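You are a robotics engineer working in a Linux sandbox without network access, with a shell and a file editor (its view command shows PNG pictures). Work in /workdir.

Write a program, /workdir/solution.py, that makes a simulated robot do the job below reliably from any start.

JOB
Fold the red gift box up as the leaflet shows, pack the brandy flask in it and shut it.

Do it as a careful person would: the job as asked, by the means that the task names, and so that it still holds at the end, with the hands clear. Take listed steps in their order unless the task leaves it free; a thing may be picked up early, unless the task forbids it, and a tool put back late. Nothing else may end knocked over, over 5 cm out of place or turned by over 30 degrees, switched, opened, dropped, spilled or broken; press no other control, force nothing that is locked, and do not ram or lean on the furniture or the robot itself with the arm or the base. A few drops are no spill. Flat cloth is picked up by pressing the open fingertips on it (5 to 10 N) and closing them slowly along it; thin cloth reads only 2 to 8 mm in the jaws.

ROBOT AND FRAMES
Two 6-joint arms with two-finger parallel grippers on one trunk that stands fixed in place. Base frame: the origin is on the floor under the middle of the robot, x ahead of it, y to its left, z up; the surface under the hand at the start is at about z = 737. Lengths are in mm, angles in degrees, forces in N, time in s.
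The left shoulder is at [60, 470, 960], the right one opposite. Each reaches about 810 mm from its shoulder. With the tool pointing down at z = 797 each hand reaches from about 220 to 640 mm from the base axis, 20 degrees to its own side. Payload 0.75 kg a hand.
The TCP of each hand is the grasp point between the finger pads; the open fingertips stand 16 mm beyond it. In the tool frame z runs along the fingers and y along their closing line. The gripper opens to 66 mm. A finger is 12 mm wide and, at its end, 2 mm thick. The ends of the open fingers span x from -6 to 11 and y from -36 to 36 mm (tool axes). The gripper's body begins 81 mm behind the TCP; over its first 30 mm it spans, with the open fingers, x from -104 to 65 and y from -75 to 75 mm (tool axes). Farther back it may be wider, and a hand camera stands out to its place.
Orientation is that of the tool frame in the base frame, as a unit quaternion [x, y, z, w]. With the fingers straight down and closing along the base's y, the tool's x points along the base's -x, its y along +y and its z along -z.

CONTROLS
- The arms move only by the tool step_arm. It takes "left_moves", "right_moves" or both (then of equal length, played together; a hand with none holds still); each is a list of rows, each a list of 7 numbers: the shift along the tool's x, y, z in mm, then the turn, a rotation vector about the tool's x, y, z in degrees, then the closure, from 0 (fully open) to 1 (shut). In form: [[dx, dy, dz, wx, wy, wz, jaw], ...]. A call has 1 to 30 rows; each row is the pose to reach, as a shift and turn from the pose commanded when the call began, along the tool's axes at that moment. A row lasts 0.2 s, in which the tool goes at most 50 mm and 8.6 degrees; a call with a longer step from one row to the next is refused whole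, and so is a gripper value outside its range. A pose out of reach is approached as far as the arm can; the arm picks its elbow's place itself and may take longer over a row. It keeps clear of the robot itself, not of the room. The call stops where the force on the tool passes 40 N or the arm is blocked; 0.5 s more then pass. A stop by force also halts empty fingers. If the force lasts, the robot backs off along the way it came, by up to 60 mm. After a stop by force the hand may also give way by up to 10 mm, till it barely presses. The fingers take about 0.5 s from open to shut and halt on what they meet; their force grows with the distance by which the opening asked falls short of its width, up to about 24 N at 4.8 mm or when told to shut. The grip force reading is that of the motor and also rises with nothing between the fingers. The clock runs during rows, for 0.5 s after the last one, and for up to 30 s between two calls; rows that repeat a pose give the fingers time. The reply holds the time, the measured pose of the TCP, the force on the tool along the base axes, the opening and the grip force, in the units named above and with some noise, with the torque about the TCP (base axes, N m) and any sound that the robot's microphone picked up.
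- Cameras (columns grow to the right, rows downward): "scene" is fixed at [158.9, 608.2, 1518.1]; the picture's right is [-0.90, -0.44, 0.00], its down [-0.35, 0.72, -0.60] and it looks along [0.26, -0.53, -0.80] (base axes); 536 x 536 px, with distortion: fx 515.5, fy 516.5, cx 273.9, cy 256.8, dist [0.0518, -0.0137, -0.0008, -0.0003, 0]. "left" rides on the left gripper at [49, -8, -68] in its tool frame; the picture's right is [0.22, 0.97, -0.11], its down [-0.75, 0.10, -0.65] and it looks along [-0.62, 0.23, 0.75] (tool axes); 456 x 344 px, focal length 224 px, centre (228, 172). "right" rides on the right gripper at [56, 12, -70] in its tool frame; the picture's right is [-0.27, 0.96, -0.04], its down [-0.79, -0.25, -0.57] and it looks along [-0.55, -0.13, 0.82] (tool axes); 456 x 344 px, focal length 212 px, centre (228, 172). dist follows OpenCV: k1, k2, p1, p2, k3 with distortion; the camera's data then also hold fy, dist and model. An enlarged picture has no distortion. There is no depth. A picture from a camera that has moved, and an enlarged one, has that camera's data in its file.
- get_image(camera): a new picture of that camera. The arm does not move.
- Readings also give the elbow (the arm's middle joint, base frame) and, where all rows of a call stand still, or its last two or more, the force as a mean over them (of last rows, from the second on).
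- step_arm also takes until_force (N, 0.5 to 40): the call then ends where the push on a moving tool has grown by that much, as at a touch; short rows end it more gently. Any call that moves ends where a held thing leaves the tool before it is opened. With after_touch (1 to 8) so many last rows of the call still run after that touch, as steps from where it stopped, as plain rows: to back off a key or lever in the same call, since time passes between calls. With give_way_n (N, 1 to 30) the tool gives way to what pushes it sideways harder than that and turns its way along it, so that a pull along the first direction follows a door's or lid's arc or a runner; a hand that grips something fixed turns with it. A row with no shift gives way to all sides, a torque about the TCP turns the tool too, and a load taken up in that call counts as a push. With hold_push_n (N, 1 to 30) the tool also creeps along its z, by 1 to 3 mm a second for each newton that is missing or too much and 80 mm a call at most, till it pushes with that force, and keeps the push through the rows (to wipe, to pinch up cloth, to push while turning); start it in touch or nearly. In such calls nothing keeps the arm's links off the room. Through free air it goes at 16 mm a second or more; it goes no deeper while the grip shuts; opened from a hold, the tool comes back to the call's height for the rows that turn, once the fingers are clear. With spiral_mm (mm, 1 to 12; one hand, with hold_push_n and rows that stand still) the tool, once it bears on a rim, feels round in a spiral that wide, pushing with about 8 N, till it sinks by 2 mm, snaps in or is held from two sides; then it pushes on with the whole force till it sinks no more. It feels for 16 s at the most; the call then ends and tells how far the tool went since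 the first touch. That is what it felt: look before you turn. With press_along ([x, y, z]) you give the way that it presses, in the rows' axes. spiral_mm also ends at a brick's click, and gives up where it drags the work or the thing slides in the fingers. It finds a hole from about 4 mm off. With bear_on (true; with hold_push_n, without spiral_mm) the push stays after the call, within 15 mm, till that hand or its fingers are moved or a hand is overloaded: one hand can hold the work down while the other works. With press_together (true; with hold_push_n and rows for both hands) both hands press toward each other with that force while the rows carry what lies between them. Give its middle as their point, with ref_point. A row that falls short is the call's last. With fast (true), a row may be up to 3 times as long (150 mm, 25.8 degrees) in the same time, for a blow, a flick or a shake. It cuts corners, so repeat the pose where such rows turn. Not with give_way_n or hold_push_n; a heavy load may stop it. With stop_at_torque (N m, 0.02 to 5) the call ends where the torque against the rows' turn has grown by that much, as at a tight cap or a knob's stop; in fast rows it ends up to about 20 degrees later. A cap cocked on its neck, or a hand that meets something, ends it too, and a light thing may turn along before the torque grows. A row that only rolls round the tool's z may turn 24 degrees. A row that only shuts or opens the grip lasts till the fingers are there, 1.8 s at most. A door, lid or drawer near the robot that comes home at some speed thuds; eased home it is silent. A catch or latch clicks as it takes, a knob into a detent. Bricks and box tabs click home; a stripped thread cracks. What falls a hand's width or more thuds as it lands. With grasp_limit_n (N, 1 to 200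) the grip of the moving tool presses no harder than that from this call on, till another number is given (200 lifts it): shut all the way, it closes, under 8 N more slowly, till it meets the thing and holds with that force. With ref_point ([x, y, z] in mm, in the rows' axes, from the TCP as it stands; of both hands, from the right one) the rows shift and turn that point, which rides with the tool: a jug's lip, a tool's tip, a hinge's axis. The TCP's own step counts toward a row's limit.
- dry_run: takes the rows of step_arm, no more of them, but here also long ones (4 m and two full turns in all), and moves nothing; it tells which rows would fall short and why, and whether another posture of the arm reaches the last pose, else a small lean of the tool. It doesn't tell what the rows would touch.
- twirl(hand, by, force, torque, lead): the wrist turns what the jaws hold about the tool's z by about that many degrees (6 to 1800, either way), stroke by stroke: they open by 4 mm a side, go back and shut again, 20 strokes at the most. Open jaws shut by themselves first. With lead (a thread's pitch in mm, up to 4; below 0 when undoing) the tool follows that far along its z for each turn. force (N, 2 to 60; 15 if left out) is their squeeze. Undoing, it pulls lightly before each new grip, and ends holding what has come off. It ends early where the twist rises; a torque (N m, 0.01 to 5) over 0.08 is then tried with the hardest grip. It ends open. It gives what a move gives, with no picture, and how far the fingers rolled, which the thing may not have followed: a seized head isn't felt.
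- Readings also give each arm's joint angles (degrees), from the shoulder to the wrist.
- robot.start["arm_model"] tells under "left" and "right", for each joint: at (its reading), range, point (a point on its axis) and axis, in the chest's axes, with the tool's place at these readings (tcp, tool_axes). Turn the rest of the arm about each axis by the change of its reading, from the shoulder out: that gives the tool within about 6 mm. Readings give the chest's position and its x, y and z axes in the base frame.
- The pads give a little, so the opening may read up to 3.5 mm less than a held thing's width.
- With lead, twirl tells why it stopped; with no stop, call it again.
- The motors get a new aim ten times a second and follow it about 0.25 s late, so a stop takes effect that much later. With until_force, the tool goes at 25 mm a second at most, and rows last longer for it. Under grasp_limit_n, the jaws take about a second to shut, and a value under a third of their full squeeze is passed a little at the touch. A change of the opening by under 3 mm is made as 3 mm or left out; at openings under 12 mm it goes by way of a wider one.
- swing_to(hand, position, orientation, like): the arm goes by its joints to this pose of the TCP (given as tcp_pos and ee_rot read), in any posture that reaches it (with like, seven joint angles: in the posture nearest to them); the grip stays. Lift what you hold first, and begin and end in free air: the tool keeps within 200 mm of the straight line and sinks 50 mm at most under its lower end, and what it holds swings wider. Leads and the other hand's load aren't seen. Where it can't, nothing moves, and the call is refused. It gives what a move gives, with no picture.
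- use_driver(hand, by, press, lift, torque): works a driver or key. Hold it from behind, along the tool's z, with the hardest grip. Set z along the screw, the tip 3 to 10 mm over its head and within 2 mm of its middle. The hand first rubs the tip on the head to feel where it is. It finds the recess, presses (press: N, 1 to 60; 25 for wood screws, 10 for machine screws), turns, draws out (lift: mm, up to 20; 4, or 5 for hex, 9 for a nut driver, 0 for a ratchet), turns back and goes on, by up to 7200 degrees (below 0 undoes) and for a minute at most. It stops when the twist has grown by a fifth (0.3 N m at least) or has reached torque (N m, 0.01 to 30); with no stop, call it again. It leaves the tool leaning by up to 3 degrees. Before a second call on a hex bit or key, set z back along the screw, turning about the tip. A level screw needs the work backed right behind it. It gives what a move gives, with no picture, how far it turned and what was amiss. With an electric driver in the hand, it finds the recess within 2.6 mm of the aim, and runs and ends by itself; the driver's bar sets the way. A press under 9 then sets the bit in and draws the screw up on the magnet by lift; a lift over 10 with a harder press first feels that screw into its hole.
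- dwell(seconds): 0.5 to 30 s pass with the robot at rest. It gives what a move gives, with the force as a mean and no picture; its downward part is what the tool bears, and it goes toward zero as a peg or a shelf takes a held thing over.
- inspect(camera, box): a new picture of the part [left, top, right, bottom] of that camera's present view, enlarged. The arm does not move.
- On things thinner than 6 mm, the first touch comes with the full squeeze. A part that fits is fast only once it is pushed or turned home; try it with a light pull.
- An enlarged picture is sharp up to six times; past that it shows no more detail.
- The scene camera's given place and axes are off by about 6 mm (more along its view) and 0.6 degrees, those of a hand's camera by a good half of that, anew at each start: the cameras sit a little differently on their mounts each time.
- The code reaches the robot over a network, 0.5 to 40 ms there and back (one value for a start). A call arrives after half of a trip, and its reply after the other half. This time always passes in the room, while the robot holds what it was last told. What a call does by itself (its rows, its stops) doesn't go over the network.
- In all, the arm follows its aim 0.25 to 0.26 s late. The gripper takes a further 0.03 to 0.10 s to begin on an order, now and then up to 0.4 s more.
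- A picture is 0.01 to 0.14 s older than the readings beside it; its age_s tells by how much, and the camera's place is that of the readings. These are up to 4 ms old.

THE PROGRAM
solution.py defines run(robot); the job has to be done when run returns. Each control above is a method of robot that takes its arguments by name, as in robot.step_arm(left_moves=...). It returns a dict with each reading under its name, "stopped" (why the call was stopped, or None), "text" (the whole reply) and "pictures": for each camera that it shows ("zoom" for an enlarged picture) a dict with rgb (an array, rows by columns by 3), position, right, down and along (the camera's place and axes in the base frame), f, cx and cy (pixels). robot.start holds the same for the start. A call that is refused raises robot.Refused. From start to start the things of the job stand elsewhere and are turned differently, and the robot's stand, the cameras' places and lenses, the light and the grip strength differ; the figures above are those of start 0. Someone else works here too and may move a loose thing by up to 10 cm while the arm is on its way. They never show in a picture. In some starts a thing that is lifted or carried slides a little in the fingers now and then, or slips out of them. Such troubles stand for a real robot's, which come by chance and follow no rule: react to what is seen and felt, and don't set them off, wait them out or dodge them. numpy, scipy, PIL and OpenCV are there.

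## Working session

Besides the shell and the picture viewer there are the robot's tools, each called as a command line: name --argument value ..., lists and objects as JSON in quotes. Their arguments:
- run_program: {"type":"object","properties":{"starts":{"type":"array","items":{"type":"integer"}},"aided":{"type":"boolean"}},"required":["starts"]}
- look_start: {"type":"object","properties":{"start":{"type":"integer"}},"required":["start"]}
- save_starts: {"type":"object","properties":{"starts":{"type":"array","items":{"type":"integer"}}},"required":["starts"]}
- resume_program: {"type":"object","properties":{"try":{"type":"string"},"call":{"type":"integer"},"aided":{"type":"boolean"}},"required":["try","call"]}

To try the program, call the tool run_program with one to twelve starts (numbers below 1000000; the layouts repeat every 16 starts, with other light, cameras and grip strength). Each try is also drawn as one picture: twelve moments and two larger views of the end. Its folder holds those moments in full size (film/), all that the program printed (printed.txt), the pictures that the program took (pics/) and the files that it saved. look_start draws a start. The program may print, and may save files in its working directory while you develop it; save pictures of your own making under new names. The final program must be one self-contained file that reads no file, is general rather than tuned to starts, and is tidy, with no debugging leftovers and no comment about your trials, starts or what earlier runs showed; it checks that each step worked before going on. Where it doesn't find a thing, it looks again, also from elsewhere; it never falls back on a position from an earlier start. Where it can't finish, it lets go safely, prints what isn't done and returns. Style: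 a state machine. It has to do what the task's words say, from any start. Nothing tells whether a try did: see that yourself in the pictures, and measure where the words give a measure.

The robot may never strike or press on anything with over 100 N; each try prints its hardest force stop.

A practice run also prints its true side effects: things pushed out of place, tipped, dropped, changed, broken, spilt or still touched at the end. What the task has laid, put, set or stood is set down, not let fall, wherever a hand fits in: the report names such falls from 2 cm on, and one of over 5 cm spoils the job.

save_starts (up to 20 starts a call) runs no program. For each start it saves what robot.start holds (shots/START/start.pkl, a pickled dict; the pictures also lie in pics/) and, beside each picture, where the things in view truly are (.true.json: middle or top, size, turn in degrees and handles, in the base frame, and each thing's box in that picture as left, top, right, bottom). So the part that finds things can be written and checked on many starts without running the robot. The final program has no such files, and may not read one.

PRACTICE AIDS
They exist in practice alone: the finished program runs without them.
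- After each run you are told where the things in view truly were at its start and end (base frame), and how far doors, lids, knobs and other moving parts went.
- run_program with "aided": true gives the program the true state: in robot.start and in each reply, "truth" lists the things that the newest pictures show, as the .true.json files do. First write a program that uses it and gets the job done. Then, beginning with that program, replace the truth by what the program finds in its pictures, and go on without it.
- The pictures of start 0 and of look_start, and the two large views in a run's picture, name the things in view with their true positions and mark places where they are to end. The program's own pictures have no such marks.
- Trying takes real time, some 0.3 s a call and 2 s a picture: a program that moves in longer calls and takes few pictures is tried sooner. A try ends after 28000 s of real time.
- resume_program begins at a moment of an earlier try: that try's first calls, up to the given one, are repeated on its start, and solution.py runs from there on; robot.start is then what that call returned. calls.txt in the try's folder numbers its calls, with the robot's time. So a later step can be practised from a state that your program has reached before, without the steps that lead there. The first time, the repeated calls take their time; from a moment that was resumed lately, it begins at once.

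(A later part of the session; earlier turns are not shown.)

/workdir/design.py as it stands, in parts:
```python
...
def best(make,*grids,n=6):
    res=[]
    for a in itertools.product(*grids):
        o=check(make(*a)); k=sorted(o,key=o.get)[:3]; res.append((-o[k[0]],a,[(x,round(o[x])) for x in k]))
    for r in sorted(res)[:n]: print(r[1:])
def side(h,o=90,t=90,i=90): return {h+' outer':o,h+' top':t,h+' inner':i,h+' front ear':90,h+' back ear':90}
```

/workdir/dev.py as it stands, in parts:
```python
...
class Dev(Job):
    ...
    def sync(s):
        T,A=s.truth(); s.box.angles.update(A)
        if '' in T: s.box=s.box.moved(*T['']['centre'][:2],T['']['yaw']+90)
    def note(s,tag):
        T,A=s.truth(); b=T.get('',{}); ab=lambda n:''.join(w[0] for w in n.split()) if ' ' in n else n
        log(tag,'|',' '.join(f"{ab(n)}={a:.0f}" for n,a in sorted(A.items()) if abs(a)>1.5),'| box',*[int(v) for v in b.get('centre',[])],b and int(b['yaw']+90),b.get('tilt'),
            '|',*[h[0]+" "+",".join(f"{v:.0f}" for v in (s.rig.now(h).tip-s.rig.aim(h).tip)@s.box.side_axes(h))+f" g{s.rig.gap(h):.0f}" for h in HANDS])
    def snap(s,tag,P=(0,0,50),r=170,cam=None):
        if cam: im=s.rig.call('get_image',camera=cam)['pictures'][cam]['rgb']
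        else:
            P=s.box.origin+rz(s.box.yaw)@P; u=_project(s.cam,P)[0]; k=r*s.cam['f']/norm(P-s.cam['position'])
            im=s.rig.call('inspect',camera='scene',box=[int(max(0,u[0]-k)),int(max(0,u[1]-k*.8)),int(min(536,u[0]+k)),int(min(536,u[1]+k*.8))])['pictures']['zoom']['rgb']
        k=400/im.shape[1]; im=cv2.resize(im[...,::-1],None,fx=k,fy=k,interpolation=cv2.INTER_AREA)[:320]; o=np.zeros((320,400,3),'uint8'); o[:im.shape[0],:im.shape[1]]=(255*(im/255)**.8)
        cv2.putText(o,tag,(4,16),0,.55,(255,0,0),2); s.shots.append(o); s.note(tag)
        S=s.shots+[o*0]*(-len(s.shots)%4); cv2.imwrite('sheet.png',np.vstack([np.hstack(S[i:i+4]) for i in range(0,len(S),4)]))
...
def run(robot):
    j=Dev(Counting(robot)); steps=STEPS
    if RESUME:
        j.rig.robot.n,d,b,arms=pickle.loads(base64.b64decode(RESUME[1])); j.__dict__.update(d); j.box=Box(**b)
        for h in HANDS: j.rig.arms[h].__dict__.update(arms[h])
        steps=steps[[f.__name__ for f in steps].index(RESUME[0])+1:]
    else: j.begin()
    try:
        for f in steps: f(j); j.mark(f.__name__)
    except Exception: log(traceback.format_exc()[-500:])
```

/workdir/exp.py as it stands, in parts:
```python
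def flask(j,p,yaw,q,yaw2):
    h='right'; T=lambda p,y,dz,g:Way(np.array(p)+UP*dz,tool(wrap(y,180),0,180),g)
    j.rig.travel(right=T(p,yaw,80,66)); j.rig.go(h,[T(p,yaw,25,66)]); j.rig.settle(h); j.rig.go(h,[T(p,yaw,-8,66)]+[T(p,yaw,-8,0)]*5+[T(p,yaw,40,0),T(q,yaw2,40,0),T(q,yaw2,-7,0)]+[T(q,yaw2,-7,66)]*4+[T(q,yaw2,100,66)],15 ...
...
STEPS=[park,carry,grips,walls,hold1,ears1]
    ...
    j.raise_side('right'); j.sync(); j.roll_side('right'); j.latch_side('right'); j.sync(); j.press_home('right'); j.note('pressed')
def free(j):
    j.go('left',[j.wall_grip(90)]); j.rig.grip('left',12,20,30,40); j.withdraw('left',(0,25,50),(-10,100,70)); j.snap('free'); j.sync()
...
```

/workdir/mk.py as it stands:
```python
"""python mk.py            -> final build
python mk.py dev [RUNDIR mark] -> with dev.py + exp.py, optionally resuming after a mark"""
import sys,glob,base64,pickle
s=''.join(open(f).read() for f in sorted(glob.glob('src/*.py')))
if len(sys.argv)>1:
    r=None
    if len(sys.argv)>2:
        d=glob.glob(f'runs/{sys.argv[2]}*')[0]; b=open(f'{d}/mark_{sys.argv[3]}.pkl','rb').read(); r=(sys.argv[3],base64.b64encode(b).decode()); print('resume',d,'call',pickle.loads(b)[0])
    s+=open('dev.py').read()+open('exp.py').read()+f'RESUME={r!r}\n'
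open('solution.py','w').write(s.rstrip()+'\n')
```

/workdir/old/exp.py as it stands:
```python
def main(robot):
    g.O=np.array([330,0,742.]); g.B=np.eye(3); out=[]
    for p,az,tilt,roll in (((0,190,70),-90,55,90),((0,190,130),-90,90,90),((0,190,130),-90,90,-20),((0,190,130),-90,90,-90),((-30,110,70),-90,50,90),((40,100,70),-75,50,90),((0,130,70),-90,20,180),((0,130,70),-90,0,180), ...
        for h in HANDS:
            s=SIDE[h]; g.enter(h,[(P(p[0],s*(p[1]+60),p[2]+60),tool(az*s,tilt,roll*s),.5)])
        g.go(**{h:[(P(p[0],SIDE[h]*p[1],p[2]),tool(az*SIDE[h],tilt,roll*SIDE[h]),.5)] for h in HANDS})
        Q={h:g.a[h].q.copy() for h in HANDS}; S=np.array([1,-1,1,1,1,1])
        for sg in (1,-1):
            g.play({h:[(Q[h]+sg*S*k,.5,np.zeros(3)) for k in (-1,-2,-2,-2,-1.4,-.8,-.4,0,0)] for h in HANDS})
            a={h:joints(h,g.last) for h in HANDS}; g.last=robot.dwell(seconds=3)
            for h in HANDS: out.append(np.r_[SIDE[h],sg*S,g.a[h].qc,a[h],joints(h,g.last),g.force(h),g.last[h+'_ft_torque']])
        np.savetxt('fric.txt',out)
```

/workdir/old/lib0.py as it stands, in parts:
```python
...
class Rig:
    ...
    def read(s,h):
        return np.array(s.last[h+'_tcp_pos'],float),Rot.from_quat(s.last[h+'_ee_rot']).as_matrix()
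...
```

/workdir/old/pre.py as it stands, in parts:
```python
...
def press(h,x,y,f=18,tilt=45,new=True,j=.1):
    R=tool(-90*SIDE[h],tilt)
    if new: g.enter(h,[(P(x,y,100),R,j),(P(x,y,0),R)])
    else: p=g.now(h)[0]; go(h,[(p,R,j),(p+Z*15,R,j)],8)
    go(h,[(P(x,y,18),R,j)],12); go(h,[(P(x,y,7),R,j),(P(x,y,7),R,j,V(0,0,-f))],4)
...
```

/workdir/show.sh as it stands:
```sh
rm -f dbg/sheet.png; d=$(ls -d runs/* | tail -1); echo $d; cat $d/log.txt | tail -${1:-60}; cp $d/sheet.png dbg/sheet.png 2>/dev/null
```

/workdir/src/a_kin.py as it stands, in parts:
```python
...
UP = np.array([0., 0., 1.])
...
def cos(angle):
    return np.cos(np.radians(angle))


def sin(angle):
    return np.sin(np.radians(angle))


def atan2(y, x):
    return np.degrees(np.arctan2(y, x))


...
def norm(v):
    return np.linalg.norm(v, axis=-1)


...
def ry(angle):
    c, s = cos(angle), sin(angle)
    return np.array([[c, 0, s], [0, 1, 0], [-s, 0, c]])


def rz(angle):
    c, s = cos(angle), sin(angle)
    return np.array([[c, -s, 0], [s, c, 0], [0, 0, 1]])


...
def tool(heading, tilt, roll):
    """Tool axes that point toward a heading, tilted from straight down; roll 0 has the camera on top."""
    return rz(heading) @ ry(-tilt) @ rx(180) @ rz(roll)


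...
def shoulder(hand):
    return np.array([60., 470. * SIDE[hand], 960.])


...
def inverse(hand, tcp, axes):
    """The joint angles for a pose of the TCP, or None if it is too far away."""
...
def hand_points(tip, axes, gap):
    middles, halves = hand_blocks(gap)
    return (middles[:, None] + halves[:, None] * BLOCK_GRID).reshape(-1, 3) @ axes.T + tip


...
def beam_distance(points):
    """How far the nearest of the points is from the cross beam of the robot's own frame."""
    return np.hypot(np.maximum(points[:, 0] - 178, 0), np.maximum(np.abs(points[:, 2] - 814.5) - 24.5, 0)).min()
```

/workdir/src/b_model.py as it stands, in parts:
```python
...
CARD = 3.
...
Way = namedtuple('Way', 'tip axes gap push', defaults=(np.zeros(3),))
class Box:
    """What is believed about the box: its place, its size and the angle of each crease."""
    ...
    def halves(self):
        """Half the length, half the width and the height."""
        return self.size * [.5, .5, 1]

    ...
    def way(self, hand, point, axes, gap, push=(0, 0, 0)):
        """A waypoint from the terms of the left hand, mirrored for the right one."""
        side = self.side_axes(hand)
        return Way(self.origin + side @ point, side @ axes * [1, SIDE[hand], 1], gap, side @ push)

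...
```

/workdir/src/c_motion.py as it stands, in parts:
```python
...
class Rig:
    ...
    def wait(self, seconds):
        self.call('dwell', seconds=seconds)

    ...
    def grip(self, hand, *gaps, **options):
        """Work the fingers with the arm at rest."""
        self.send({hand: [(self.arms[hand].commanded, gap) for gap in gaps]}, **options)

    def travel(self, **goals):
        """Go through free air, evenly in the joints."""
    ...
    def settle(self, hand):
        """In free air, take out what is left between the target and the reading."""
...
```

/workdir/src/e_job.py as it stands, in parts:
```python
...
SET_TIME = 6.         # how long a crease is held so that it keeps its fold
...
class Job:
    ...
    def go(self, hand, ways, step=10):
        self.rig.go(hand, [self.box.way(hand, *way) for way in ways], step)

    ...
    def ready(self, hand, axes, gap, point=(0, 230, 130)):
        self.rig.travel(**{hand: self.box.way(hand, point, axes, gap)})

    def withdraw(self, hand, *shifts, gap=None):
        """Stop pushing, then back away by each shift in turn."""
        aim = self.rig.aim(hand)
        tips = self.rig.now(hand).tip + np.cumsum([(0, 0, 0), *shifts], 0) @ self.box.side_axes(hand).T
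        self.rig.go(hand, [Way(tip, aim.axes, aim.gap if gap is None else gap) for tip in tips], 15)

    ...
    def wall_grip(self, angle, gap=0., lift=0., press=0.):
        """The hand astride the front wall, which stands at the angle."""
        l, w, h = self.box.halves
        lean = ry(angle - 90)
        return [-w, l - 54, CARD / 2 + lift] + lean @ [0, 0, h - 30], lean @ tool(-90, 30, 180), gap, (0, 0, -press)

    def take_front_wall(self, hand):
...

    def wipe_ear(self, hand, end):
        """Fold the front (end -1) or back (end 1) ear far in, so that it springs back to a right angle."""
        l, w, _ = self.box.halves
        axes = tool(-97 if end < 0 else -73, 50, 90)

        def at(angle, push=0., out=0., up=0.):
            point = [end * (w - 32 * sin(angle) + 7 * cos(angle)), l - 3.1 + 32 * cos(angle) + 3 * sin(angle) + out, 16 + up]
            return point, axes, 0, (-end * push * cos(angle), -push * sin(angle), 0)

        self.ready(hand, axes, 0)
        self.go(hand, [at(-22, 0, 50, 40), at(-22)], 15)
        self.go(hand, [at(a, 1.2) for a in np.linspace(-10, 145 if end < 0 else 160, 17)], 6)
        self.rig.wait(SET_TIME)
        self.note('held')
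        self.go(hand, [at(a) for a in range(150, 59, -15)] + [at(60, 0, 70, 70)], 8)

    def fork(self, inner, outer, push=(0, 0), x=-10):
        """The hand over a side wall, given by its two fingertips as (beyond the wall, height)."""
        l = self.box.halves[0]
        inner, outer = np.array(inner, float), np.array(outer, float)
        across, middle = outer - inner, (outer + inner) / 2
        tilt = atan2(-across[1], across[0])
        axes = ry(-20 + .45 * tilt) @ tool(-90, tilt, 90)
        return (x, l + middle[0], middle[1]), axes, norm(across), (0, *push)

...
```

```bash
cd /workdir
python - <<'E'
s=open('src/e_job.py').read()
a=s.index("    def wipe_ear"); b=s.index("    def fork(")
s=s[:a]+'''    def leave_front_wall(self, hand):
        self.withdraw(hand)
        self.rig.grip(hand, 12, 20, 20)
        self.withdraw(hand, (0, 10, 50), (-25, 100, 70))

    def wipe(self, hand, end, hinge, radius, height, push, fold):
        """Fold an upright flap at the front (end -1) or back (end 1) far in; it springs back to a right angle."""
        l, w, _ = self.box.halves
        axes = tool(-97 if end < 0 else -73, 50, 90)

        def at(angle, push=0., out=0., up=0.):
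            point = [end * (w - radius * sin(angle) + 7 * cos(angle)),
                     l - hinge + radius * cos(angle) + 3 * sin(angle) + out, height + up]
            return point, axes, 0, (-end * push * cos(angle), -push * sin(angle), 0)

        self.ready(hand, axes, 0)
        self.go(hand, [at(-25, 0, 50, 40), at(-25)], 15)
        self.go(hand, [at(a, push) for a in np.linspace(-10, 60, 8)], 6)
        self.note('60')
        self.go(hand, [at(a, push) for a in np.linspace(70, fold, 10)], 6)
        self.rig.wait(SET_TIME)
        self.note('held')
        self.go(hand, [at(a) for a in range(150, 59, -15)] + [at(60, 0, 70, 70)], 8)

    def wipe_ear(self, hand, end):
        self.wipe(hand, end, 3.1, 32, 16, 1.2, 145 if end < 0 else 160)

    def wipe_wing(self, hand):
        self.wipe(hand, 1, 10.8, 26, self.box.size[2] + 40, 3.5, 165)

    def open_lid(self, hand):
        """Bend the lid back, out of the way of the hand that brings the flask."""
        _, w, h = self.box.halves
        axes = tool(-45, 50, 0)

        def at(angle, push=0.):
            return [w, 20, h] + ry(-angle) @ [-6, 0, 75], axes, 0, ry(-angle) @ [push, 0, 0]

        self.ready(hand, axes, 0, (-60, 150, 150))
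        self.go(hand, [((-40, 30, 130), axes, 0), at(15)], 15)
        self.go(hand, [at(a, 2.5) for a in np.linspace(-5, -55, 6)], 6)
        self.rig.wait(SET_TIME)
        self.note('held')
        self.go(hand, [at(-30), at(15), ((-40, 30, 140), axes, 0), ((-60, 180, 170), axes, 0)], 15)

'''+s[b:]
open('src/e_job.py','w').write(s)
s=open('exp.py').read()
s=s[:s.index("def free")]+'''def wing1(j):
    j.sync(); j.wipe_wing('right'); j.snap('wing')
def wing2(j):
    j.leave_front_wall('left'); j.note('left'); j.sync()
    h='right'; j.take_front_wall(h); j.go(h,[j.wall_grip(90,press=15)]); j.sync(); j.note('hold'); j.wipe_wing('left'); j.snap('wing')
def lidback(j):
    j.sync(); j.open_lid('left'); j.leave_front_wall('right'); j.snap('open'); j.sync()
def pack(j):
    h='right'; T=lambda p,y,dz,g,t=0:Way(np.array(p)+UP*dz,tool(y,t,0),g)
    p=[501,-333,755]; q=j.box.origin+rz(j.box.yaw)@[2,0,15.5]; y=j.box.yaw+90
    j.rig.travel(right=T([400,-330,755],18,150,66,20)); j.rig.go(h,[T(p,18,30,66,20)]); j.rig.settle(h); j.rig.go(h,[T(p,18,0,66,20)]); j.rig.grip(h,50,40,0,0); j.note('grip')
    j.rig.go(h,[T(p,18,80,0,20),T([330,-250,755],y,110,0,20),T(q+[-35,-120,0],y,110,0,20),T(q+[-25,0,0],y,80,0,20),T(q,y,52,0,20)],15); j.rig.settle(h); j.snap('over')
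    j.rig.go(h,[T(q,y,0,0,20)],6); j.snap('in'); j.rig.grip(h,57,58,58); j.note('open'); j.rig.go(h,[T(q,y,55,58,20),T(q+[-40,-30,0],y,100,58,20),T(q+[-40,-200,0],y,130,58,20)]); j.snap('out'); j.sync()
STEPS+=[raise1,roll1,knead,more,home1,swap,ears2,side2,wing1,wing2,lidback,pack]
'''
open('exp.py','w').write(s)
E
python mk.py dev 045 side2 && python fake.py
```

```text
resume runs/045_start1 call 181
60 ; held ; wing ; #wing1 ; left ; hold ; 60 ; held ; wing ; #wing2 ; !! {'lq4': 7} ; !! {'lq4': 0} ; held ; !! {'lq4': 0} ; !! {'lq4': 6} ; !! {'lq4': 6} ; open ; #lidback ; !! {'lq4': 6} ;                                          ~~~~~~~~^^^^^^^^^^^^^^^^^^^^^^ ;   File "solution.py", line 440, in go ;     self.move(step, **{hand: ways}) ;     ~~~~~~~~~^^^^^^^^^^^^^^^^^^^^^^ ;   File "solution.py", line 433, in move ;     q = self.arms[hand].solve(start.tip + (goal.tip - start.tip) * t, start.axes @ turn(turns[hand] * t)) ;   File "solution.py", line 311, in solve ;     raise Trouble(f'the {self.hand} hand cannot reach {np.round(tip)}') ; x.Trouble: the right hand cannot reach [ 501. -333.  785.] ;  ; 
```

```bash
cd /workdir && cat > t9.py <<'E'
exec(open('design.py').read())
def mk(hd,t,r,Y):
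    def path(l,w,h):
        for a in (12,0,-25,-55):
            yield {'left':([w,Y,h]+ry(-a)@[-6,0,82],tool(hd,t,r),0),'right':([-w,l-54,h-28],tool(-90,30,180),3)},{**side('left'),**side('right'),'front':90,'back':90,'lid':min(a,0),'left wing':90,'right wing':90},['lid','front','tuck']
    return path
best(mk,(-30,-50,-65),(25,35,45,70),(90,180,-90),(30,45))
E
python t9.py
```

```text
((-65, 25, -90, 30), [('r:right wing', -11), ('l:tuck', -4), ('l:reach', -2)])
((-65, 25, -90, 45), [('r:right wing', -11), ('l:left wing', -4), ('l:tuck', -3)])
((-65, 25, 90, 30), [('r:right wing', -11), ('l:tuck', -4), ('l:reach', -2)])
((-65, 25, 90, 45), [('r:right wing', -11), ('l:left wing', -4), ('l:tuck', -3)])
((-65, 25, 180, 30), [('r:right wing', -11), ('l:tuck', -4), ('l:reach', -2)])
((-65, 25, 180, 45), [('r:right wing', -11), ('l:tuck', -3), ('l:left wing', 0)])
```

```bash
cd /workdir && python - <<'E'
s=open('src/e_job.py').read()
s=s.replace("axes = tool(-45, 50, 0)","axes = tool(-62, 30, 180)").replace("return [w, 20, h] + ry(-angle) @ [-6, 0, 75]","return [w, 50, h] + ry(-angle) @ [-5, 0, 80]")
s=s.replace("[((-40, 30, 130), axes, 0), at(15)]","[((-30, 70, 140), axes, 0), at(20)]").replace("at(15), ((-40, 30, 140), axes, 0), ((-60, 180, 170), axes, 0)]","at(15), ((0, 200, 150), axes, 0)]").replace("(-60, 150, 150)","(-20, 200, 150)")
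s=s.replace('''    def wipe(self, hand, end, hinge, radius, height, push, fold):''','''    def wipe(self, hand, end, hinge, lean, radius, height, push, fold):''')
s=s.replace('''        l, w, _ = self.box.halves
        axes = tool(-97 if end < 0 else -73, 50, 90)
''','''        axes = tool(-97 if end < 0 else -73, 50, 90)
''')
s=s.replace('''            point = [end * (w - radius * sin(angle) + 7 * cos(angle)),
                     l - hinge + radius * cos(angle) + 3 * sin(angle) + out, height + up]
            return point, axes, 0, (-end * push * cos(angle), -push * sin(angle), 0)
''','''            point = [end * (7 * cos(angle) - radius * sin(angle)), radius * cos(angle) + 3 * sin(angle) + out, height + up]
            return hinge + ry(lean) @ point, axes, 0, ry(lean) @ [-end * push * cos(angle), -push * sin(angle), 0]
''')
s=s.replace('''        self.wipe(hand, end, 3.1, 32,''','''        l, w, _ = self.box.halves
        self.wipe(hand, end, [end * w, l - 3.1, 0], 0, 32,''')
s=s.replace('''        self.wipe(hand, 1, 10.8, 26, self.box.size[2] + 40, 3.5, 165)''','''        l, w, h = self.box.halves
        self.wipe(hand, 1, [w, l - 10.8, h], -self.box.angles['lid'], 26, 42, 3.5, 165)''')
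open('src/e_job.py','w').write(s)
s=open('exp.py').read()
s=s.replace("j.sync(); j.wipe_wing('right')","j.sync(); j.open_lid('right'); j.snap('open'); j.box.angles['lid']=-25; j.sync(); j.wipe_wing('right')")
s=s.replace("j.sync(); j.open_lid('left'); j.leave","j.sync(); j.leave").replace("tool(y,t,0)","tool(y,t,180)")
open('exp.py','w').write(s)
E
python mk.py dev 045 side2 && python fake.py
```

```text
resume runs/045_start1 call 181
held ; open ; 60 ; held ; wing ; #wing1 ; left ; hold ; 60 ; held ; wing ; #wing2 ; open ; #lidback ; grip ; over ; in ; open ; out ; #pack ; 
```

resume_program --try "045_start1" --call 181 --aided true

```text
start 1: the program ran to its end; ended at 639 s after 48 calls; force stops 0; side effects: none; picture: runs/046_start1/film.png
truly, at the start (base frame, mm): red gift box middle [386.0, -28.0, 744.0], turned -104.0 degrees; brandy flask middle [417.0, -240.0, 755.0], turned -163.0 degrees; red gift box inside top [390.0, -29.0, 745.0], turned -104.0 degrees; red gift box left front ear middle [345.0, 97.0, 744.0], turned to -0.0 degrees (shut 90.0, open 0.0); red gift box left outer wall middle [414.0, 85.0, 744.0], turned to -0.0 degrees (shut 90.0, open 0.0); red gift box left wall top middle [420.0, 110.0, 744.0], turned to 0.0 degrees (shut 90.0, open 0.0); red gift box left inner wall middle [426.0, 134.0, 744.0], turned to 0.0 degrees (shut 90.0, open 0.0); red gift box front wall middle [317.0, -11.0, 744.0], turned to 0.0 degrees (shut 90.0, open 0.0); red gift box left back ear middle [481.0, 63.0, 744.0], turned to 0.0 degrees (shut 90.0, open 0.0); red gift box back wall middle [456.0, -46.0, 744.0], turned to -0.0 degrees (shut 90.0, open 0.0); red gift box left lid wing middle [548.0, 33.0, 744.0],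 turned to 0.0 degrees (shut 90.0, open 0.0); red gift box right inner wall middle [346.0, -191.0, 744.0], turned to 0.0 degrees (shut 90.0, open 0.0); red gift box right front ear middle [291.0, -120.0, 744.0], turned to -0.0 degrees (shut 90.0, open 0.0); red gift box right back ear middle [427.0, -154.0, 744.0], turned to 0.0 degrees (shut 90.0, open 0.0); red gift box right wall top middle [352.0, -167.0, 744.0], turned to 0.0 degrees (shut 90.0, open 0.0); red gift box right outer wall middle [358.0, -142.0, 744.0], turned to -0.0 degrees (shut 90.0, open 0.0)
truly, at the end (base frame, mm): red gift box middle [359.0, 0.0, 744.0], turned -88.0 degrees; brandy flask middle [360.0, -1.0, 758.0], turned -89.0 degrees; red gift box inside top [363.0, 0.0, 745.0], turned -88.0 degrees; red gift box left lid wing middle [415.0, 87.0, 839.0], turned to 80.4 degrees (shut 90.0, open 0.0); red gift box right wall top middle [362.0, -91.0, 788.0], turned to 95.0 degrees (shut 90.0, open 0.0); red gift box right lid wing middle [421.0, -87.0, 838.0], turned to 66.4 degrees (shut 90.0, open 0.0); red gift box left wall top middle [356.0, 91.0, 788.0], turned to 93.4 degrees (shut 90.0, open 0.0); red gift box left back ear middle [385.0, 92.0, 765.0], turned to 89.4 degrees (shut 90.0, open 0.0); red gift box right front ear middle [333.0, -92.0, 765.0], turned to 89.4 degrees (shut 90.0, open 0.0); red gift box right outer wall middle [362.0, -94.0, 766.0], turned to 89.4 degrees (shut 90.0, open 0.0); red gift box left outer wall middle [356.0, 94.0, 766.0], turned to 89.4 degrees (shut 90.0, open 0.0); red gift box right inner wall middle [362.0, -87.0, 766.0], turned to 84.0 degrees (shut 90.0, open 0.0); red gift box tuck flap middle [462.0, 3.0, 890.0], turned to -1.4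 degrees (shut 90.0, open 0.0); red gift box left inner wall middle [356.0, 87.0, 767.0], turned to 85.7 degrees (shut 90.0, open 0.0); red gift box lid middle [431.0, 2.0, 831.0], turned to -26.4 degrees (shut 90.0, open 0.0); red gift box left front ear middle [328.0, 90.0, 765.0], turned to 89.4 degrees (shut 90.0, open 0.0)
truly, parts that move: red gift box left front ear turns from 90 (shut) to 0 (open) degrees: -0 at the start, -0 to 89.4 on the way, 89.4 at the end; red gift box left outer wall turns from 90 (shut) to 0 (open) degrees: -0 at the start, -0 to 89.4 on the way, 89.4 at the end; red gift box left wall top turns from 90 (shut) to 0 (open) degrees: 0 at the start, 0 to 93.4 on the way, 93.4 at the end; red gift box left inner wall turns from 90 (shut) to 0 (open) degrees: 0 at the start, 0 to 99.3 on the way, 85.7 at the end; red gift box front wall turns from 90 (shut) to 0 (open) degrees: 0 at the start, 0 to 91.7 on the way, 89.2 at the end; red gift box left back ear turns from 90 (shut) to 0 (open) degrees: 0 at the start, 0 to 89.4 on the way, 89.4 at the end; red gift box back wall turns from 90 (shut) to 0 (open) degrees: -0 at the start, -0 to 91 on the way, 89 at the end; red gift box left lid wing turns from 90 (shut) to 0 (open) degrees: 0 at the start, -3 to 137 on the way, 80.4 at the end
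```

```bash
cd /workdir && sed -i 's/if abs(a)>1.5)/if abs(a)>1.5 and not(abs(a-90)<6 and n.endswith(QUIET)))/' dev.py && sed -i '1a QUIET=("ear","inner","outer","top")' dev.py && sh show.sh 40 | sed -E 's/ (lbe|lfe|li|lo|lt|rbe|rfe|ri|ro|rt)=[0-9]+//g'
```

```text
runs/046_start1
held | back=86 front=91 lid=-48 | box 351 0 744 1 0 | l 3,1,1 g2 r 3,3,2 g0
open | back=89 front=91 lid=-26 | box 351 0 744 1 0 | l 3,1,1 g2 r 1,-2,1 g0
60 | back=91 front=92 rw=73 | box 351 1 744 2 1 | l 2,2,0 g2 r -8,-7,-0 g0
held | back=89 front=91 lid=-29 rw=116 | box 357 5 744 4 0 | l 7,4,1 g2 r 11,11,-2 g0
wing | back=89 front=91 lid=-26 rw=67 | box 355 4 744 2 0 | l 7,4,1 g2 r -1,-1,-2 g0
MARK wing1 194
left | lid=-26 rw=67 | box 356 0 744 1 0 | l 3,-2,9 g20 r -1,-1,-2 g0
hold | back=89 front=90 lid=-26 rw=67 | box 358 1 744 2 1 | l 2,-2,9 g20 r 0,-0,1 g2
60 | front=91 lw=79 lid=-16 | box 358 0 745 1 2 | l -10,-9,3 g0 r -0,1,1 g2
held | back=88 front=90 lw=137 lid=-37 | box 358 -1 744 1 0 | l 7,6,-1 g0 r -0,1,1 g2
wing | back=89 front=90 lw=80 lid=-26 rw=66 | box 358 -1 744 1 0 | l -0,0,-1 g0 r -0,1,1 g2
MARK wing2 210
open | front=90 lw=80 lid=-26 rw=66 | box 357 0 744 1 0 | l -0,0,-1 g0 r -1,-1,-1 g20
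MARK lidback 214
grip | back=89 front=90 lw=80 lid=-26 rw=66 | box 357 0 744 1 0 | l -0,0,-0 g0 r 1,0,-0 g53
over | back=89 front=90 lw=80 lid=-26 rw=66 | box 357 0 744 1 0 | l -0,0,-0 g0 r 0,-0,-0 g53
in | back=89 front=90 lw=80 lid=-27 rw=66 | box 358 0 744 1 0 | l -0,0,-0 g0 r -1,-1,2 g53
open | back=89 front=89 lw=80 lid=-26 rw=66 | box 359 0 744 2 0 | l -0,0,-0 g0 r -0,-2,2 g58
out | lw=80 lid=-26 rw=66 | box 359 0 744 2 0 | l -0,0,-0 g0 r 2,-1,0 g58
MARK pack 229
```

```bash
cd /workdir
python - <<'E'
s=open('src/e_job.py').read()
a=s.index("    def wipe("); b=s.index("    def fork(")
s=s[:a]+'''    def wipe_ear(self, hand, end):
        """Fold the front (end -1) or back (end 1) ear far in, so that it springs back to a right angle."""
        l, w, _ = self.box.halves
        axes = tool(-97 if end < 0 else -73, 50, 90)

        def at(angle, push=0., out=0., up=0.):
            point = [end * (w - 32 * sin(angle) + 7 * cos(angle)), l - 3.1 + 32 * cos(angle) + 3 * sin(angle) + out, 16 + up]
            return point, axes, 0, (-end * push * cos(angle), -push * sin(angle), 0)

        self.ready(hand, axes, 0)
        self.go(hand, [at(-22, 0, 50, 40), at(-22)], 15)
        self.go(hand, [at(a, 1.2) for a in np.linspace(-10, 145 if end < 0 else 160, 17)], 6)
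        self.rig.wait(SET_TIME)
        self.note('held')
        self.go(hand, [at(a) for a in range(150, 59, -15)] + [at(60, 0, 70, 70)], 8)

    def on_lid(self, lid, point):
        """A point given as (behind the lid, Y, from the lid's hinge), with the lid at that angle."""
        _, w, h = self.box.halves
        return [w, 0, h + CARD / 2] + ry(-lid) @ point

    def on_tuck(self, lid, tuck, point):
        return self.on_lid(lid, [0, 0, self.box.size[1] - 2.7] + ry(-tuck) @ point)

    def fold_tuck(self, hand):
        """Take the tuck by its corner, bend the lid back out of the flask's way and roll the tuck over."""
        l = self.box.halves[0]

        def at(lid, tuck, gap=0., push=0., out=0.):
            axes = ry(-lid - tuck) @ tool(-90, 65, 180)
            return self.on_tuck(lid, tuck, [0, l - 34, 22]) - out * axes[:, 2], axes, gap, ry(-lid) @ [push, 0, 0]

        lid, tuck = self.box.angles.get('lid', 0), self.box.angles.get('tuck', 0)
        point, axes, gap, _ = at(lid, tuck, 45, out=110)
        self.ready(hand, axes, gap, point)
        self.go(hand, [at(lid, tuck, 45)])
        self.rig.grip(hand, 30, 15, 0, 0)
        self.note('pinched')
        self.go(hand, [at(a, tuck, push=2) for a in np.linspace(lid, -60, 6)]
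                + [at(-60, a, push=4) for a in np.linspace(tuck + 15, 150, 10)], 6)
        self.rig.wait(SET_TIME)
        self.snap('tuck',(90,0,90))
        self.go(hand, [at(-60, 110, push=2), at(-50, 90, push=1), at(-36, 80)], 6)
        self.rig.grip(hand, 12, 16, 16)
        self.go(hand, [at(-36, 80, 16, out=110)])

    def wipe_wing(self, hand):
        """Push a wing round its crease, slide the finger on along it and press it toward the lid."""
        l, lid = self.box.halves[0], self.box.angles['lid']
        axes = tool(-75, 50, 90)

        def at(x, y, push=(0, 0)):
            return self.on_lid(lid, [x, l - 10.8 + y, 46]), axes, 0, ry(-lid) @ [*push, 0]

        def arc(angle):
            return at(7 * cos(angle) - 28 * sin(angle), 28 * cos(angle), (-3 * cos(angle), -3 * sin(angle)))

        self.ready(hand, axes, 0, (50, 230, 130))
        self.go(hand, [at(25, 75), at(25, 26)], 15)
        self.go(hand, [arc(a) for a in range(-10, 91, 20)] + [at(-29, -20, (0, -3.5)), at(-27, -42, (1, -2))], 5)
        self.note('slid')
        self.go(hand, [at(-14, -42, (3, -1))], 5)
        self.rig.wait(SET_TIME)
        self.note('held')
        self.go(hand, [at(-45, -35), at(-60, 10), at(-70, 120)])

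    def raise_lid(self, hand):
        axes = tool(-100, 55, 90)

        def at(lid, push=0., y=45):
            return self.on_lid(lid, [9, y, 75]), axes, 0, ry(-lid) @ [-push, 0, 0]

        start = self.box.angles['lid'] - 25
        self.ready(hand, axes, 0, (50, 230, 130))
        self.go(hand, [at(start, y=150), at(start)], 15)
        self.go(hand, [at(a, 2.5) for a in np.linspace(start + 15, 12, 7)], 6)
        self.rig.wait(SET_TIME)
        self.note('held')
        self.go(hand, [at(-25), at(-25, y=160)], 15)

    def shut_lid(self, hand):
        """Slide the fork over the fold between lid and tuck, and carry it down until the tuck is behind the front wall."""
        _, w, h = self.box.halves
        length = 2 * w - 2.7

        def fork(front, rear, push=(0, 0, 0)):
            across = rear - front
            axes = ry(-atan2(across[2], across[0])) @ tool(-90, 40, 180)
            return (front + rear) / 2 + [0, 15, 0], axes, norm(across), push

        def astride(lid, gap, depth, along=0., shut=0.):
            return fork(self.on_lid(lid, [4 - gap, 0, length - depth]), self.on_lid(lid, [4, 0, length - depth]),
                        ry(-lid) @ [-shut, 0, -along])

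        def wedged(lid, shut):
            return fork(self.on_tuck(lid, 146, [1.5, 0, 20]), self.on_lid(lid, [1.5, 0, length - 20]),
                        ry(-lid) @ [-shut, 0, 0])

        def pressing(lid, shut):
            rear = self.on_lid(lid, [5, 0, length - 20])
            return fork(rear + [-42, 0, -8], rear, (0, 0, -shut))

        lid = self.box.angles['lid']
        point, axes, gap, _ = astride(lid, 34, -45)
        self.ready(hand, axes, gap, point + [0, 120, 20])
        self.go(hand, [astride(lid, 34, -35)], 15)
        self.rig.settle(hand)
        self.go(hand, [astride(lid, 34, -12), astride(lid, 34, 0, 6)], 3)
        self.note('a')
        self.go(hand, [astride(lid, 32, 14, 7), astride(lid, 26, 22, 4)], 3)
        self.snap('b',(50,0,120))
        self.rig.grip(hand, 20, 12, 0, 0)
        self.rig.wait(SET_TIME)
        self.note('clamped')
        self.rig.grip(hand, 12, 15)
        for a in (20,40,55,64,72):
            self.go(hand, [wedged(a-6, 2.5),wedged(a, 2.5)], 5)
            self.note(f'w{a}')
        self.snap('in',(0,0,60))
        self.go(hand, [pressing(73, 3)], 3)
        self.snap('rel',(0,0,60))
        self.go(hand, [pressing(90, 6)], 3)
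        self.note('90')
        self.go(hand, [pressing(90, 14)], 3)
        self.note('14N')
        self.withdraw(hand, (-5, 10, 40), (0, 120, 60))

'''+s[b:]
open('src/e_job.py','w').write(s)
s=open('exp.py').read()
s=s.replace("j.sync(); j.open_lid('right'); j.snap('open'); j.box.angles['lid']=-25;","j.sync(); j.go('left',[j.wall_grip(90,press=15)]); j.fold_tuck('right'); j.snap('open'); j.box.angles['lid']=-35;")
s=s.replace("T(q,y,52,0,20)]","T(q+[-8,0,0],y,52,0,20)]").replace("T(q,y,55,58,20)","T(q+[-8,0,0],y,55,58,20)")
s=s.replace("STEPS+=[raise1","""def lidup(j):
    A=tool(-90,30,90); j.ready('right',A,0,(-30,150,130)); j.go('right',[((-8,30,80),A,0),((-8,25,36),A,0)],15); j.go('right',[((-8,25,29),A,0,(0,0,-15))],4)
    j.raise_lid('left'); j.withdraw('right',(-10,15,50),(-20,150,60)); j.snap('up',(30,0,90)); j.box.angles['lid']=0; j.sync()
def shut(j):
    j.shut_lid('left'); j.snap('shut'); j.rig.wait(30); j.note('30s')
STEPS+=[raise1""").replace("lidback,pack]","lidback,pack,lidup,shut]")
open('exp.py','w').write(s)
E
python mk.py dev 045 side2 && python fake.py
```

```text
resume runs/045_start1 call 181
pinched ; p) ;     ~~~~~~~~~~~^^^^^^^^^^^^^^^^^^^^^^^^^^^^^^^^^^^^^^^^^^^^^^^^^^^^^^^^ ;   File "solution.py", line 440, in go ;     self.move(step, **{hand: ways}) ;     ~~~~~~~~~^^^^^^^^^^^^^^^^^^^^^^ ;   File "solution.py", line 433, in move ;     q = self.arms[hand].solve(start.tip + (goal.tip - start.tip) * t, start.axes @ turn(turns[hand] * t)) ;   File "solution.py", line 311, in solve ;     raise Trouble(f'the {self.hand} hand cannot reach {np.round(tip)}') ; x.Trouble: the right hand cannot reach [468. -61. 854.] ;  ; 
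```

```bash
cd /workdir && cat > t9.py <<'E'
exec(open('design.py').read())
B=Box([345,0,742],0,(188,98,45)); l,w,h=B.halves
for t in (65,50):
 for r in (180,0):
  print(t,r)
  for lid,tk in ((0,0),(-30,0),(-60,0),(-60,60),(-60,105),(-60,150),(-30,150)):
    p=np.array([w,0,h])+ry(-lid)@([0,0,95]+ry(-tk)@[0,l-34,22]); W=B.way('left',p,ry(-lid-tk)@tool(-90,t,r),0)
    print('  ',lid,tk,inverse('left',W.tip-W.axes[:,2]*16,W.axes),round(norm(W.tip-W.axes[:,2]*216-shoulder('left'))))
E
python t9.py
```

```text
65 180
   0 0 [-33.  25. 109. -93.  50. 128.] 398
   -30 0 [-26.  42.  84. -79.  67.  89.] 488
   -60 0 [-23.  64.  55. -80.  84.  56.] 561
   -60 60 [-27.  41.  90. -87.  54. 124.] 468
   -60 105 [ -33.   37.  108. -126.   48. -161.] 401
   -60 150 [ -35.   48.  111. -149.   72. -101.] 392
   -30 150 [ -37.   51.  112. -150.   88.  -71.] 385
65 0
   0 0 [-33.  25. 109. -93.  50. -52.] 398
   -30 0 [-26.  42.  84. -79.  67. -91.] 488
   -60 0 [ -23.   64.   55.  -80.   84. -124.] 561
   -60 60 [-27.  41.  90. -87.  54. -56.] 468
   -60 105 [ -33.   37.  108. -126.   48.   19.] 401
   -60 150 [ -35.   48.  111. -149.   72.   79.] 392
   -30 150 [ -37.   51.  112. -150.   88.  109.] 385
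50 180
   0 0 [-36.  22. 103. -67.  42. 101.] 422
   -30 0 [-28.  44.  71. -60.  72.  72.] 525
   -60 0 None 609
   -60 60 [-30.  38.  85. -64.  47. 102.] 484
   -60 105 [ -39.   31.  111. -141.   30. -153.] 389
   -60 150 [ -44.   47.  115. -173.   72.  -92.] 375
   -30 150 [ -45.   55.  112. -172.   97.  -68.] 384
50 0
   0 0 [-36.  22. 103. -67.  42. -79.] 422
   -30 0 [ -28.   44.   71.  -60.   72. -108.] 525
   -60 0 None 609
   -60 60 [-30.  38.  85. -64.  47. -78.] 484
   -60 105 [ -39.   31.  111. -141.   30.   27.] 389
   -60 150 [ -44.   47.  115. -173.   72.   88.] 375
   -30 150 [ -45.   55.  112. -172.   97.  112.] 384
```

```bash
cd /workdir && python - <<'E'
s=open('src/e_job.py').read()
s=s.replace("ry(-lid - tuck) @ tool(-90, 65, 180)","ry(-lid - tuck) @ tool(-90, 65, 0)")
s=s.replace("""[at(a, tuck, push=2) for a in np.linspace(lid, -60, 6)]
                + [at(-60, a, push=4) for a in np.linspace(tuck + 15, 150, 10)]""","""[at(*angles, push=3.5) for angles in np.linspace((lid, tuck), (-60, 70), 7)[1:]]
                + [at(-60, a, push=4) for a in range(90, 151, 20)]""")
open('src/e_job.py','w').write(s)
E
sed -i 's/log(traceback.format_exc()\[-500:\])/log([l.strip()[-60:] for l in traceback.format_exc().split(chr(10)) if ", in " in l][1:4],traceback.format_exc().split(chr(10))[-2])/' dev.py
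python mk.py dev 045 side2 && python fake.py
```

```text
resume runs/045_start1 call 181
pinched ; tuck ; open ; slid ; held ; wing ; #wing1 ; left ; hold ; slid ; held ; wing ; #wing2 ; open ; #lidback ; grip ; over ; in ; open ; out ; #pack ; held ; up ; #lidup ; a ; b ; clamped ; w20 ; !! {'lq4': 1} ; w40 ; !! {'lq4': 0} ; w55 ; w64 ; w72 ; in ; ['File "solution.py", line 904, in shut', 'File "solution.py", line 712, in shut_lid', 'File "solution.py", line 493, in go'] x.Trouble: the left hand cannot reach [313.  14. 810.] ; 
```

```bash
cd /workdir && python - <<'E'
s=open('src/e_job.py').read()
s=s.replace("@ tool(-90, 40, 180)","@ tool(-90, 55, 0)").replace("return (front + rear) / 2 + [0, 15, 0], axes","return (front + rear) / 2 + 6 * axes[:, 0], axes")
open('src/e_job.py','w').write(s)
E
python mk.py dev 045 side2 && python fake.py
```

```text
resume runs/045_start1 call 181
pinched ; tuck ; open ; slid ; held ; wing ; #wing1 ; left ; hold ; slid ; held ; wing ; #wing2 ; open ; #lidback ; grip ; over ; in ; open ; out ; #pack ; held ; up ; #lidup ; a ; b ; clamped ; w20 ; w40 ; w55 ; w64 ; ['File "solution.py", line 904, in shut', 'File "solution.py", line 709, in shut_lid', 'File "solution.py", line 493, in go'] x.Trouble: the left hand cannot reach [321.  -4. 818.] ; 
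```

```bash
cd /workdir && cat > t9.py <<'E'
exec(open('design.py').read())
B=Box([358,0,742],0,(188,98,45)); l,w,h=B.halves
for t,Y in ((55,0),(20,40),(10,45)):
  print(t)
  for lid,psi in ((0,0),(20,3),(40,23),(55,38),(72,55),(73,30),(73,11),(90,11)):
    p=np.array([w,Y,h])+ry(-lid)@[0,0,75]; W=B.way('left',p,ry(-psi)@tool(-90,t,180),0)
    print('  ',lid,psi,inverse('left',W.tip-W.axes[:,2]*16,W.axes),round(norm(W.tip-W.axes[:,2]*216-shoulder('left'))),round(beam_distance(hand_points(*W[:3]))))
E
python t9.py
```

```text
55
   0 0 [-40.  35.  94. -79.  40. 110.] 455 163
   20 3 [-43.  32. 101. -87.  35. 120.] 431 134
   40 23 [ -50.   29.  112. -127.   27.  171.] 385 94
   55 38 [ -54.   31.  118. -160.   33. -148.] 362 54
   72 55 [ -59.   38.  121. -179.   49. -120.] 350 29
   73 30 [ -54.   33.  117. -152.   33. -160.] 365 48
   73 11 [ -49.   34.  112. -119.   31.  156.] 387 74
   90 11 [ -50.   37.  112. -124.   32.  162.] 388 66
20
   0 0 [-46.  34.  77. -17.  55.  52.] 508 185
   20 3 [-49.  30.  85. -15.  48.  50.] 483 156
   40 23 [-58.  24. 102.  18.  25.  21.] 424 95
   55 38 [-66.  25. 111.  73.  24. -33.] 392 52
   72 55 [-73.  33. 115. 106.  41. -66.] 374 14
   73 30 [-64.  27. 109.  55.  20. -17.] 397 46
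   73 11 [-56.  28. 101.  -5.  29.  39.] 430 76
   90 11 [-57.  31. 102.  -5.  25.  39.] 427 66
10
   0 0 [-48.  38.  68.  -7.  66.  44.] 533 190
   20 3 [-51.  34.  77.  -5.  60.  41.] 508 161
   40 23 [-61.  27.  95.  23.  40.  16.] 451 96
   55 38 [-68.  28. 104.  57.  36. -19.] 419 52
   72 55 [-75.  35. 108.  87.  48. -50.] 402 14
   73 30 [-66.  29. 102.  44.  34.  -8.] 424 46
   73 11 [-59.  31.  93.   6.  42.  28.] 457 79
   90 11 [-59.  33.  95.   7.  38.  27.] 453 67
```

```bash
cd /workdir && python - <<'E'
s=open('src/e_job.py').read()
s=s.replace("@ tool(-90, 55, 0)","@ tool(-90, 22, 180)").replace("return (front + rear) / 2 + 6 * axes[:, 0], axes","return (front + rear) / 2 + [0, 40, 0] - 6 * axes[:, 0], axes")
open('src/e_job.py','w').write(s)
E
python mk.py dev 045 side2 && python fake.py
```

```text
resume runs/045_start1 call 181
pinched ; tuck ; open ; slid ; held ; wing ; #wing1 ; left ; hold ; slid ; held ; wing ; #wing2 ; open ; #lidback ; grip ; over ; in ; open ; out ; #pack ; held ; up ; #lidup ; !! {'lreach': 6} ; !! {'lreach': 7} ; a ; b ; clamped ; w20 ; w40 ; w55 ; w64 ; !! {'lbeam': 0} ; w72 ; in ; !! {'lbeam': 0} ; rel ; 90 ; 14N ; shut ; 30s ; #shut ; 
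```

```bash
cd /workdir && sed -i 's/\[1.5, 0, length - 20\]/[1.5, 0, length - 23]/' src/e_job.py && python mk.py dev 045 side2 && python fake.py
```

```text
resume runs/045_start1 call 181
pinched ; tuck ; open ; slid ; held ; wing ; #wing1 ; left ; hold ; slid ; held ; wing ; #wing2 ; open ; #lidback ; grip ; over ; in ; open ; out ; #pack ; held ; up ; #lidup ; !! {'lreach': 6} ; !! {'lreach': 7} ; a ; b ; clamped ; !! {'lreach': -2} ; w20 ; w40 ; w55 ; w64 ; !! {'lbeam': 7} ; w72 ; in ; rel ; 90 ; 14N ; shut ; 30s ; #shut ; 
```

resume_program --try "045_start1" --call 181 --aided true

```text
start 1: the program ran to its end; ended at 710 s after 82 calls; force stops 0; side effects: gift box left side is still touched; gift box lid is still touched; gift box flap is still touched; gift box hangs over the edge; picture: runs/047_start1/film.png
truly, at the start (base frame, mm): red gift box middle [386.0, -28.0, 744.0], turned -104.0 degrees; brandy flask middle [417.0, -240.0, 755.0], turned -163.0 degrees; red gift box inside top [390.0, -29.0, 745.0], turned -104.0 degrees; red gift box left front ear middle [345.0, 97.0, 744.0], turned to -0.0 degrees (shut 90.0, open 0.0); red gift box left outer wall middle [414.0, 85.0, 744.0], turned to -0.0 degrees (shut 90.0, open 0.0); red gift box left wall top middle [420.0, 110.0, 744.0], turned to 0.0 degrees (shut 90.0, open 0.0); red gift box left inner wall middle [426.0, 134.0, 744.0], turned to 0.0 degrees (shut 90.0, open 0.0); red gift box front wall middle [317.0, -11.0, 744.0], turned to 0.0 degrees (shut 90.0, open 0.0); red gift box left back ear middle [481.0, 63.0, 744.0], turned to 0.0 degrees (shut 90.0, open 0.0); red gift box back wall middle [456.0, -46.0, 744.0], turned to -0.0 degrees (shut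 90.0, open 0.0); red gift box left lid wing middle [548.0, 33.0, 744.0], turned to 0.0 degrees (shut 90.0, open 0.0); red gift box right inner wall middle [346.0, -191.0, 744.0], turned to 0.0 degrees (shut 90.0, open 0.0); red gift box right front ear middle [291.0, -120.0, 744.0], turned to -0.0 degrees (shut 90.0, open 0.0); red gift box right back ear middle [427.0, -154.0, 744.0], turned to 0.0 degrees (shut 90.0, open 0.0); red gift box right wall top middle [352.0, -167.0, 744.0], turned to 0.0 degrees (shut 90.0, open 0.0); red gift box right outer wall middle [358.0, -142.0, 744.0], turned to -0.0 degrees (shut 90.0, open 0.0)
truly, at the end (base frame, mm): red gift box middle [266.0, -29.0, 744.0], turned -60.0 degrees; brandy flask middle [280.0, -21.0, 758.0], turned -58.0 degrees; red gift box inside top [269.0, -27.0, 745.0], turned -60.0 degrees; red gift box lid middle [282.0, -19.0, 827.0], turned to 34.5 degrees (shut 90.0, open 0.0); red gift box back wall middle [308.0, -5.0, 767.0], turned to 91.7 degrees (shut 90.0, open 0.0); red gift box left lid wing middle [227.0, 59.0, 822.0], turned to 38.8 degrees (shut 90.0, open 0.0); red gift box tuck flap middle [245.0, -41.0, 853.0], turned to 91.8 degrees (shut 90.0, open 0.0); red gift box left wall top middle [220.0, 50.0, 788.0], turned to 96.2 degrees (shut 90.0, open 0.0); red gift box left inner wall middle [222.0, 47.0, 766.0], turned to 83.7 degrees (shut 90.0, open 0.0); red gift box left outer wall middle [218.0, 53.0, 766.0], turned to 89.3 degrees (shut 90.0, open 0.0); red gift box right lid wing middle [323.0, -105.0, 822.0], turned to 39.6 degrees (shut 90.0, open 0.0); red gift box front wall middle [223.0, -54.0, 766.0], turned to 89.7 degrees (shut 90.0, open 0.0); red gift box right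 wall top middle [312.0, -108.0, 789.0], turned to 96.2 degrees (shut 90.0, open 0.0); red gift box right inner wall middle [310.0, -104.0, 767.0], turned to 82.9 degrees (shut 90.0, open 0.0); red gift box right outer wall middle [314.0, -111.0, 767.0], turned to 89.2 degrees (shut 90.0, open 0.0); leaflet middle [746.0, 121.0, 875.0], turned -85.0 degrees
truly, parts that move: red gift box left front ear turns from 90 (shut) to 0 (open) degrees: -0 at the start, -0 to -0 on the way, -0 at the end; red gift box left outer wall turns from 90 (shut) to 0 (open) degrees: -0 at the start, -0 to 89.4 on the way, 89.3 at the end; red gift box left wall top turns from 90 (shut) to 0 (open) degrees: 0 at the start, 0 to 96.2 on the way, 96.2 at the end; red gift box left inner wall turns from 90 (shut) to 0 (open) degrees: 0 at the start, 0 to 85.7 on the way, 83.7 at the end; red gift box front wall turns from 90 (shut) to 0 (open) degrees: 0 at the start, 0 to 91.2 on the way, 89.7 at the end; red gift box left back ear turns from 90 (shut) to 0 (open) degrees: 0 at the start, 0 to 89.4 on the way, 89.4 at the end; red gift box back wall turns from 90 (shut) to 0 (open) degrees: -0 at the start, -0 to 91.7 on the way, 91.7 at the end; red gift box left lid wing turns from 90 (shut) to 0 (open) degrees: 0 at the start, 0 to 53.8 on the way, 38.8 at the end
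```

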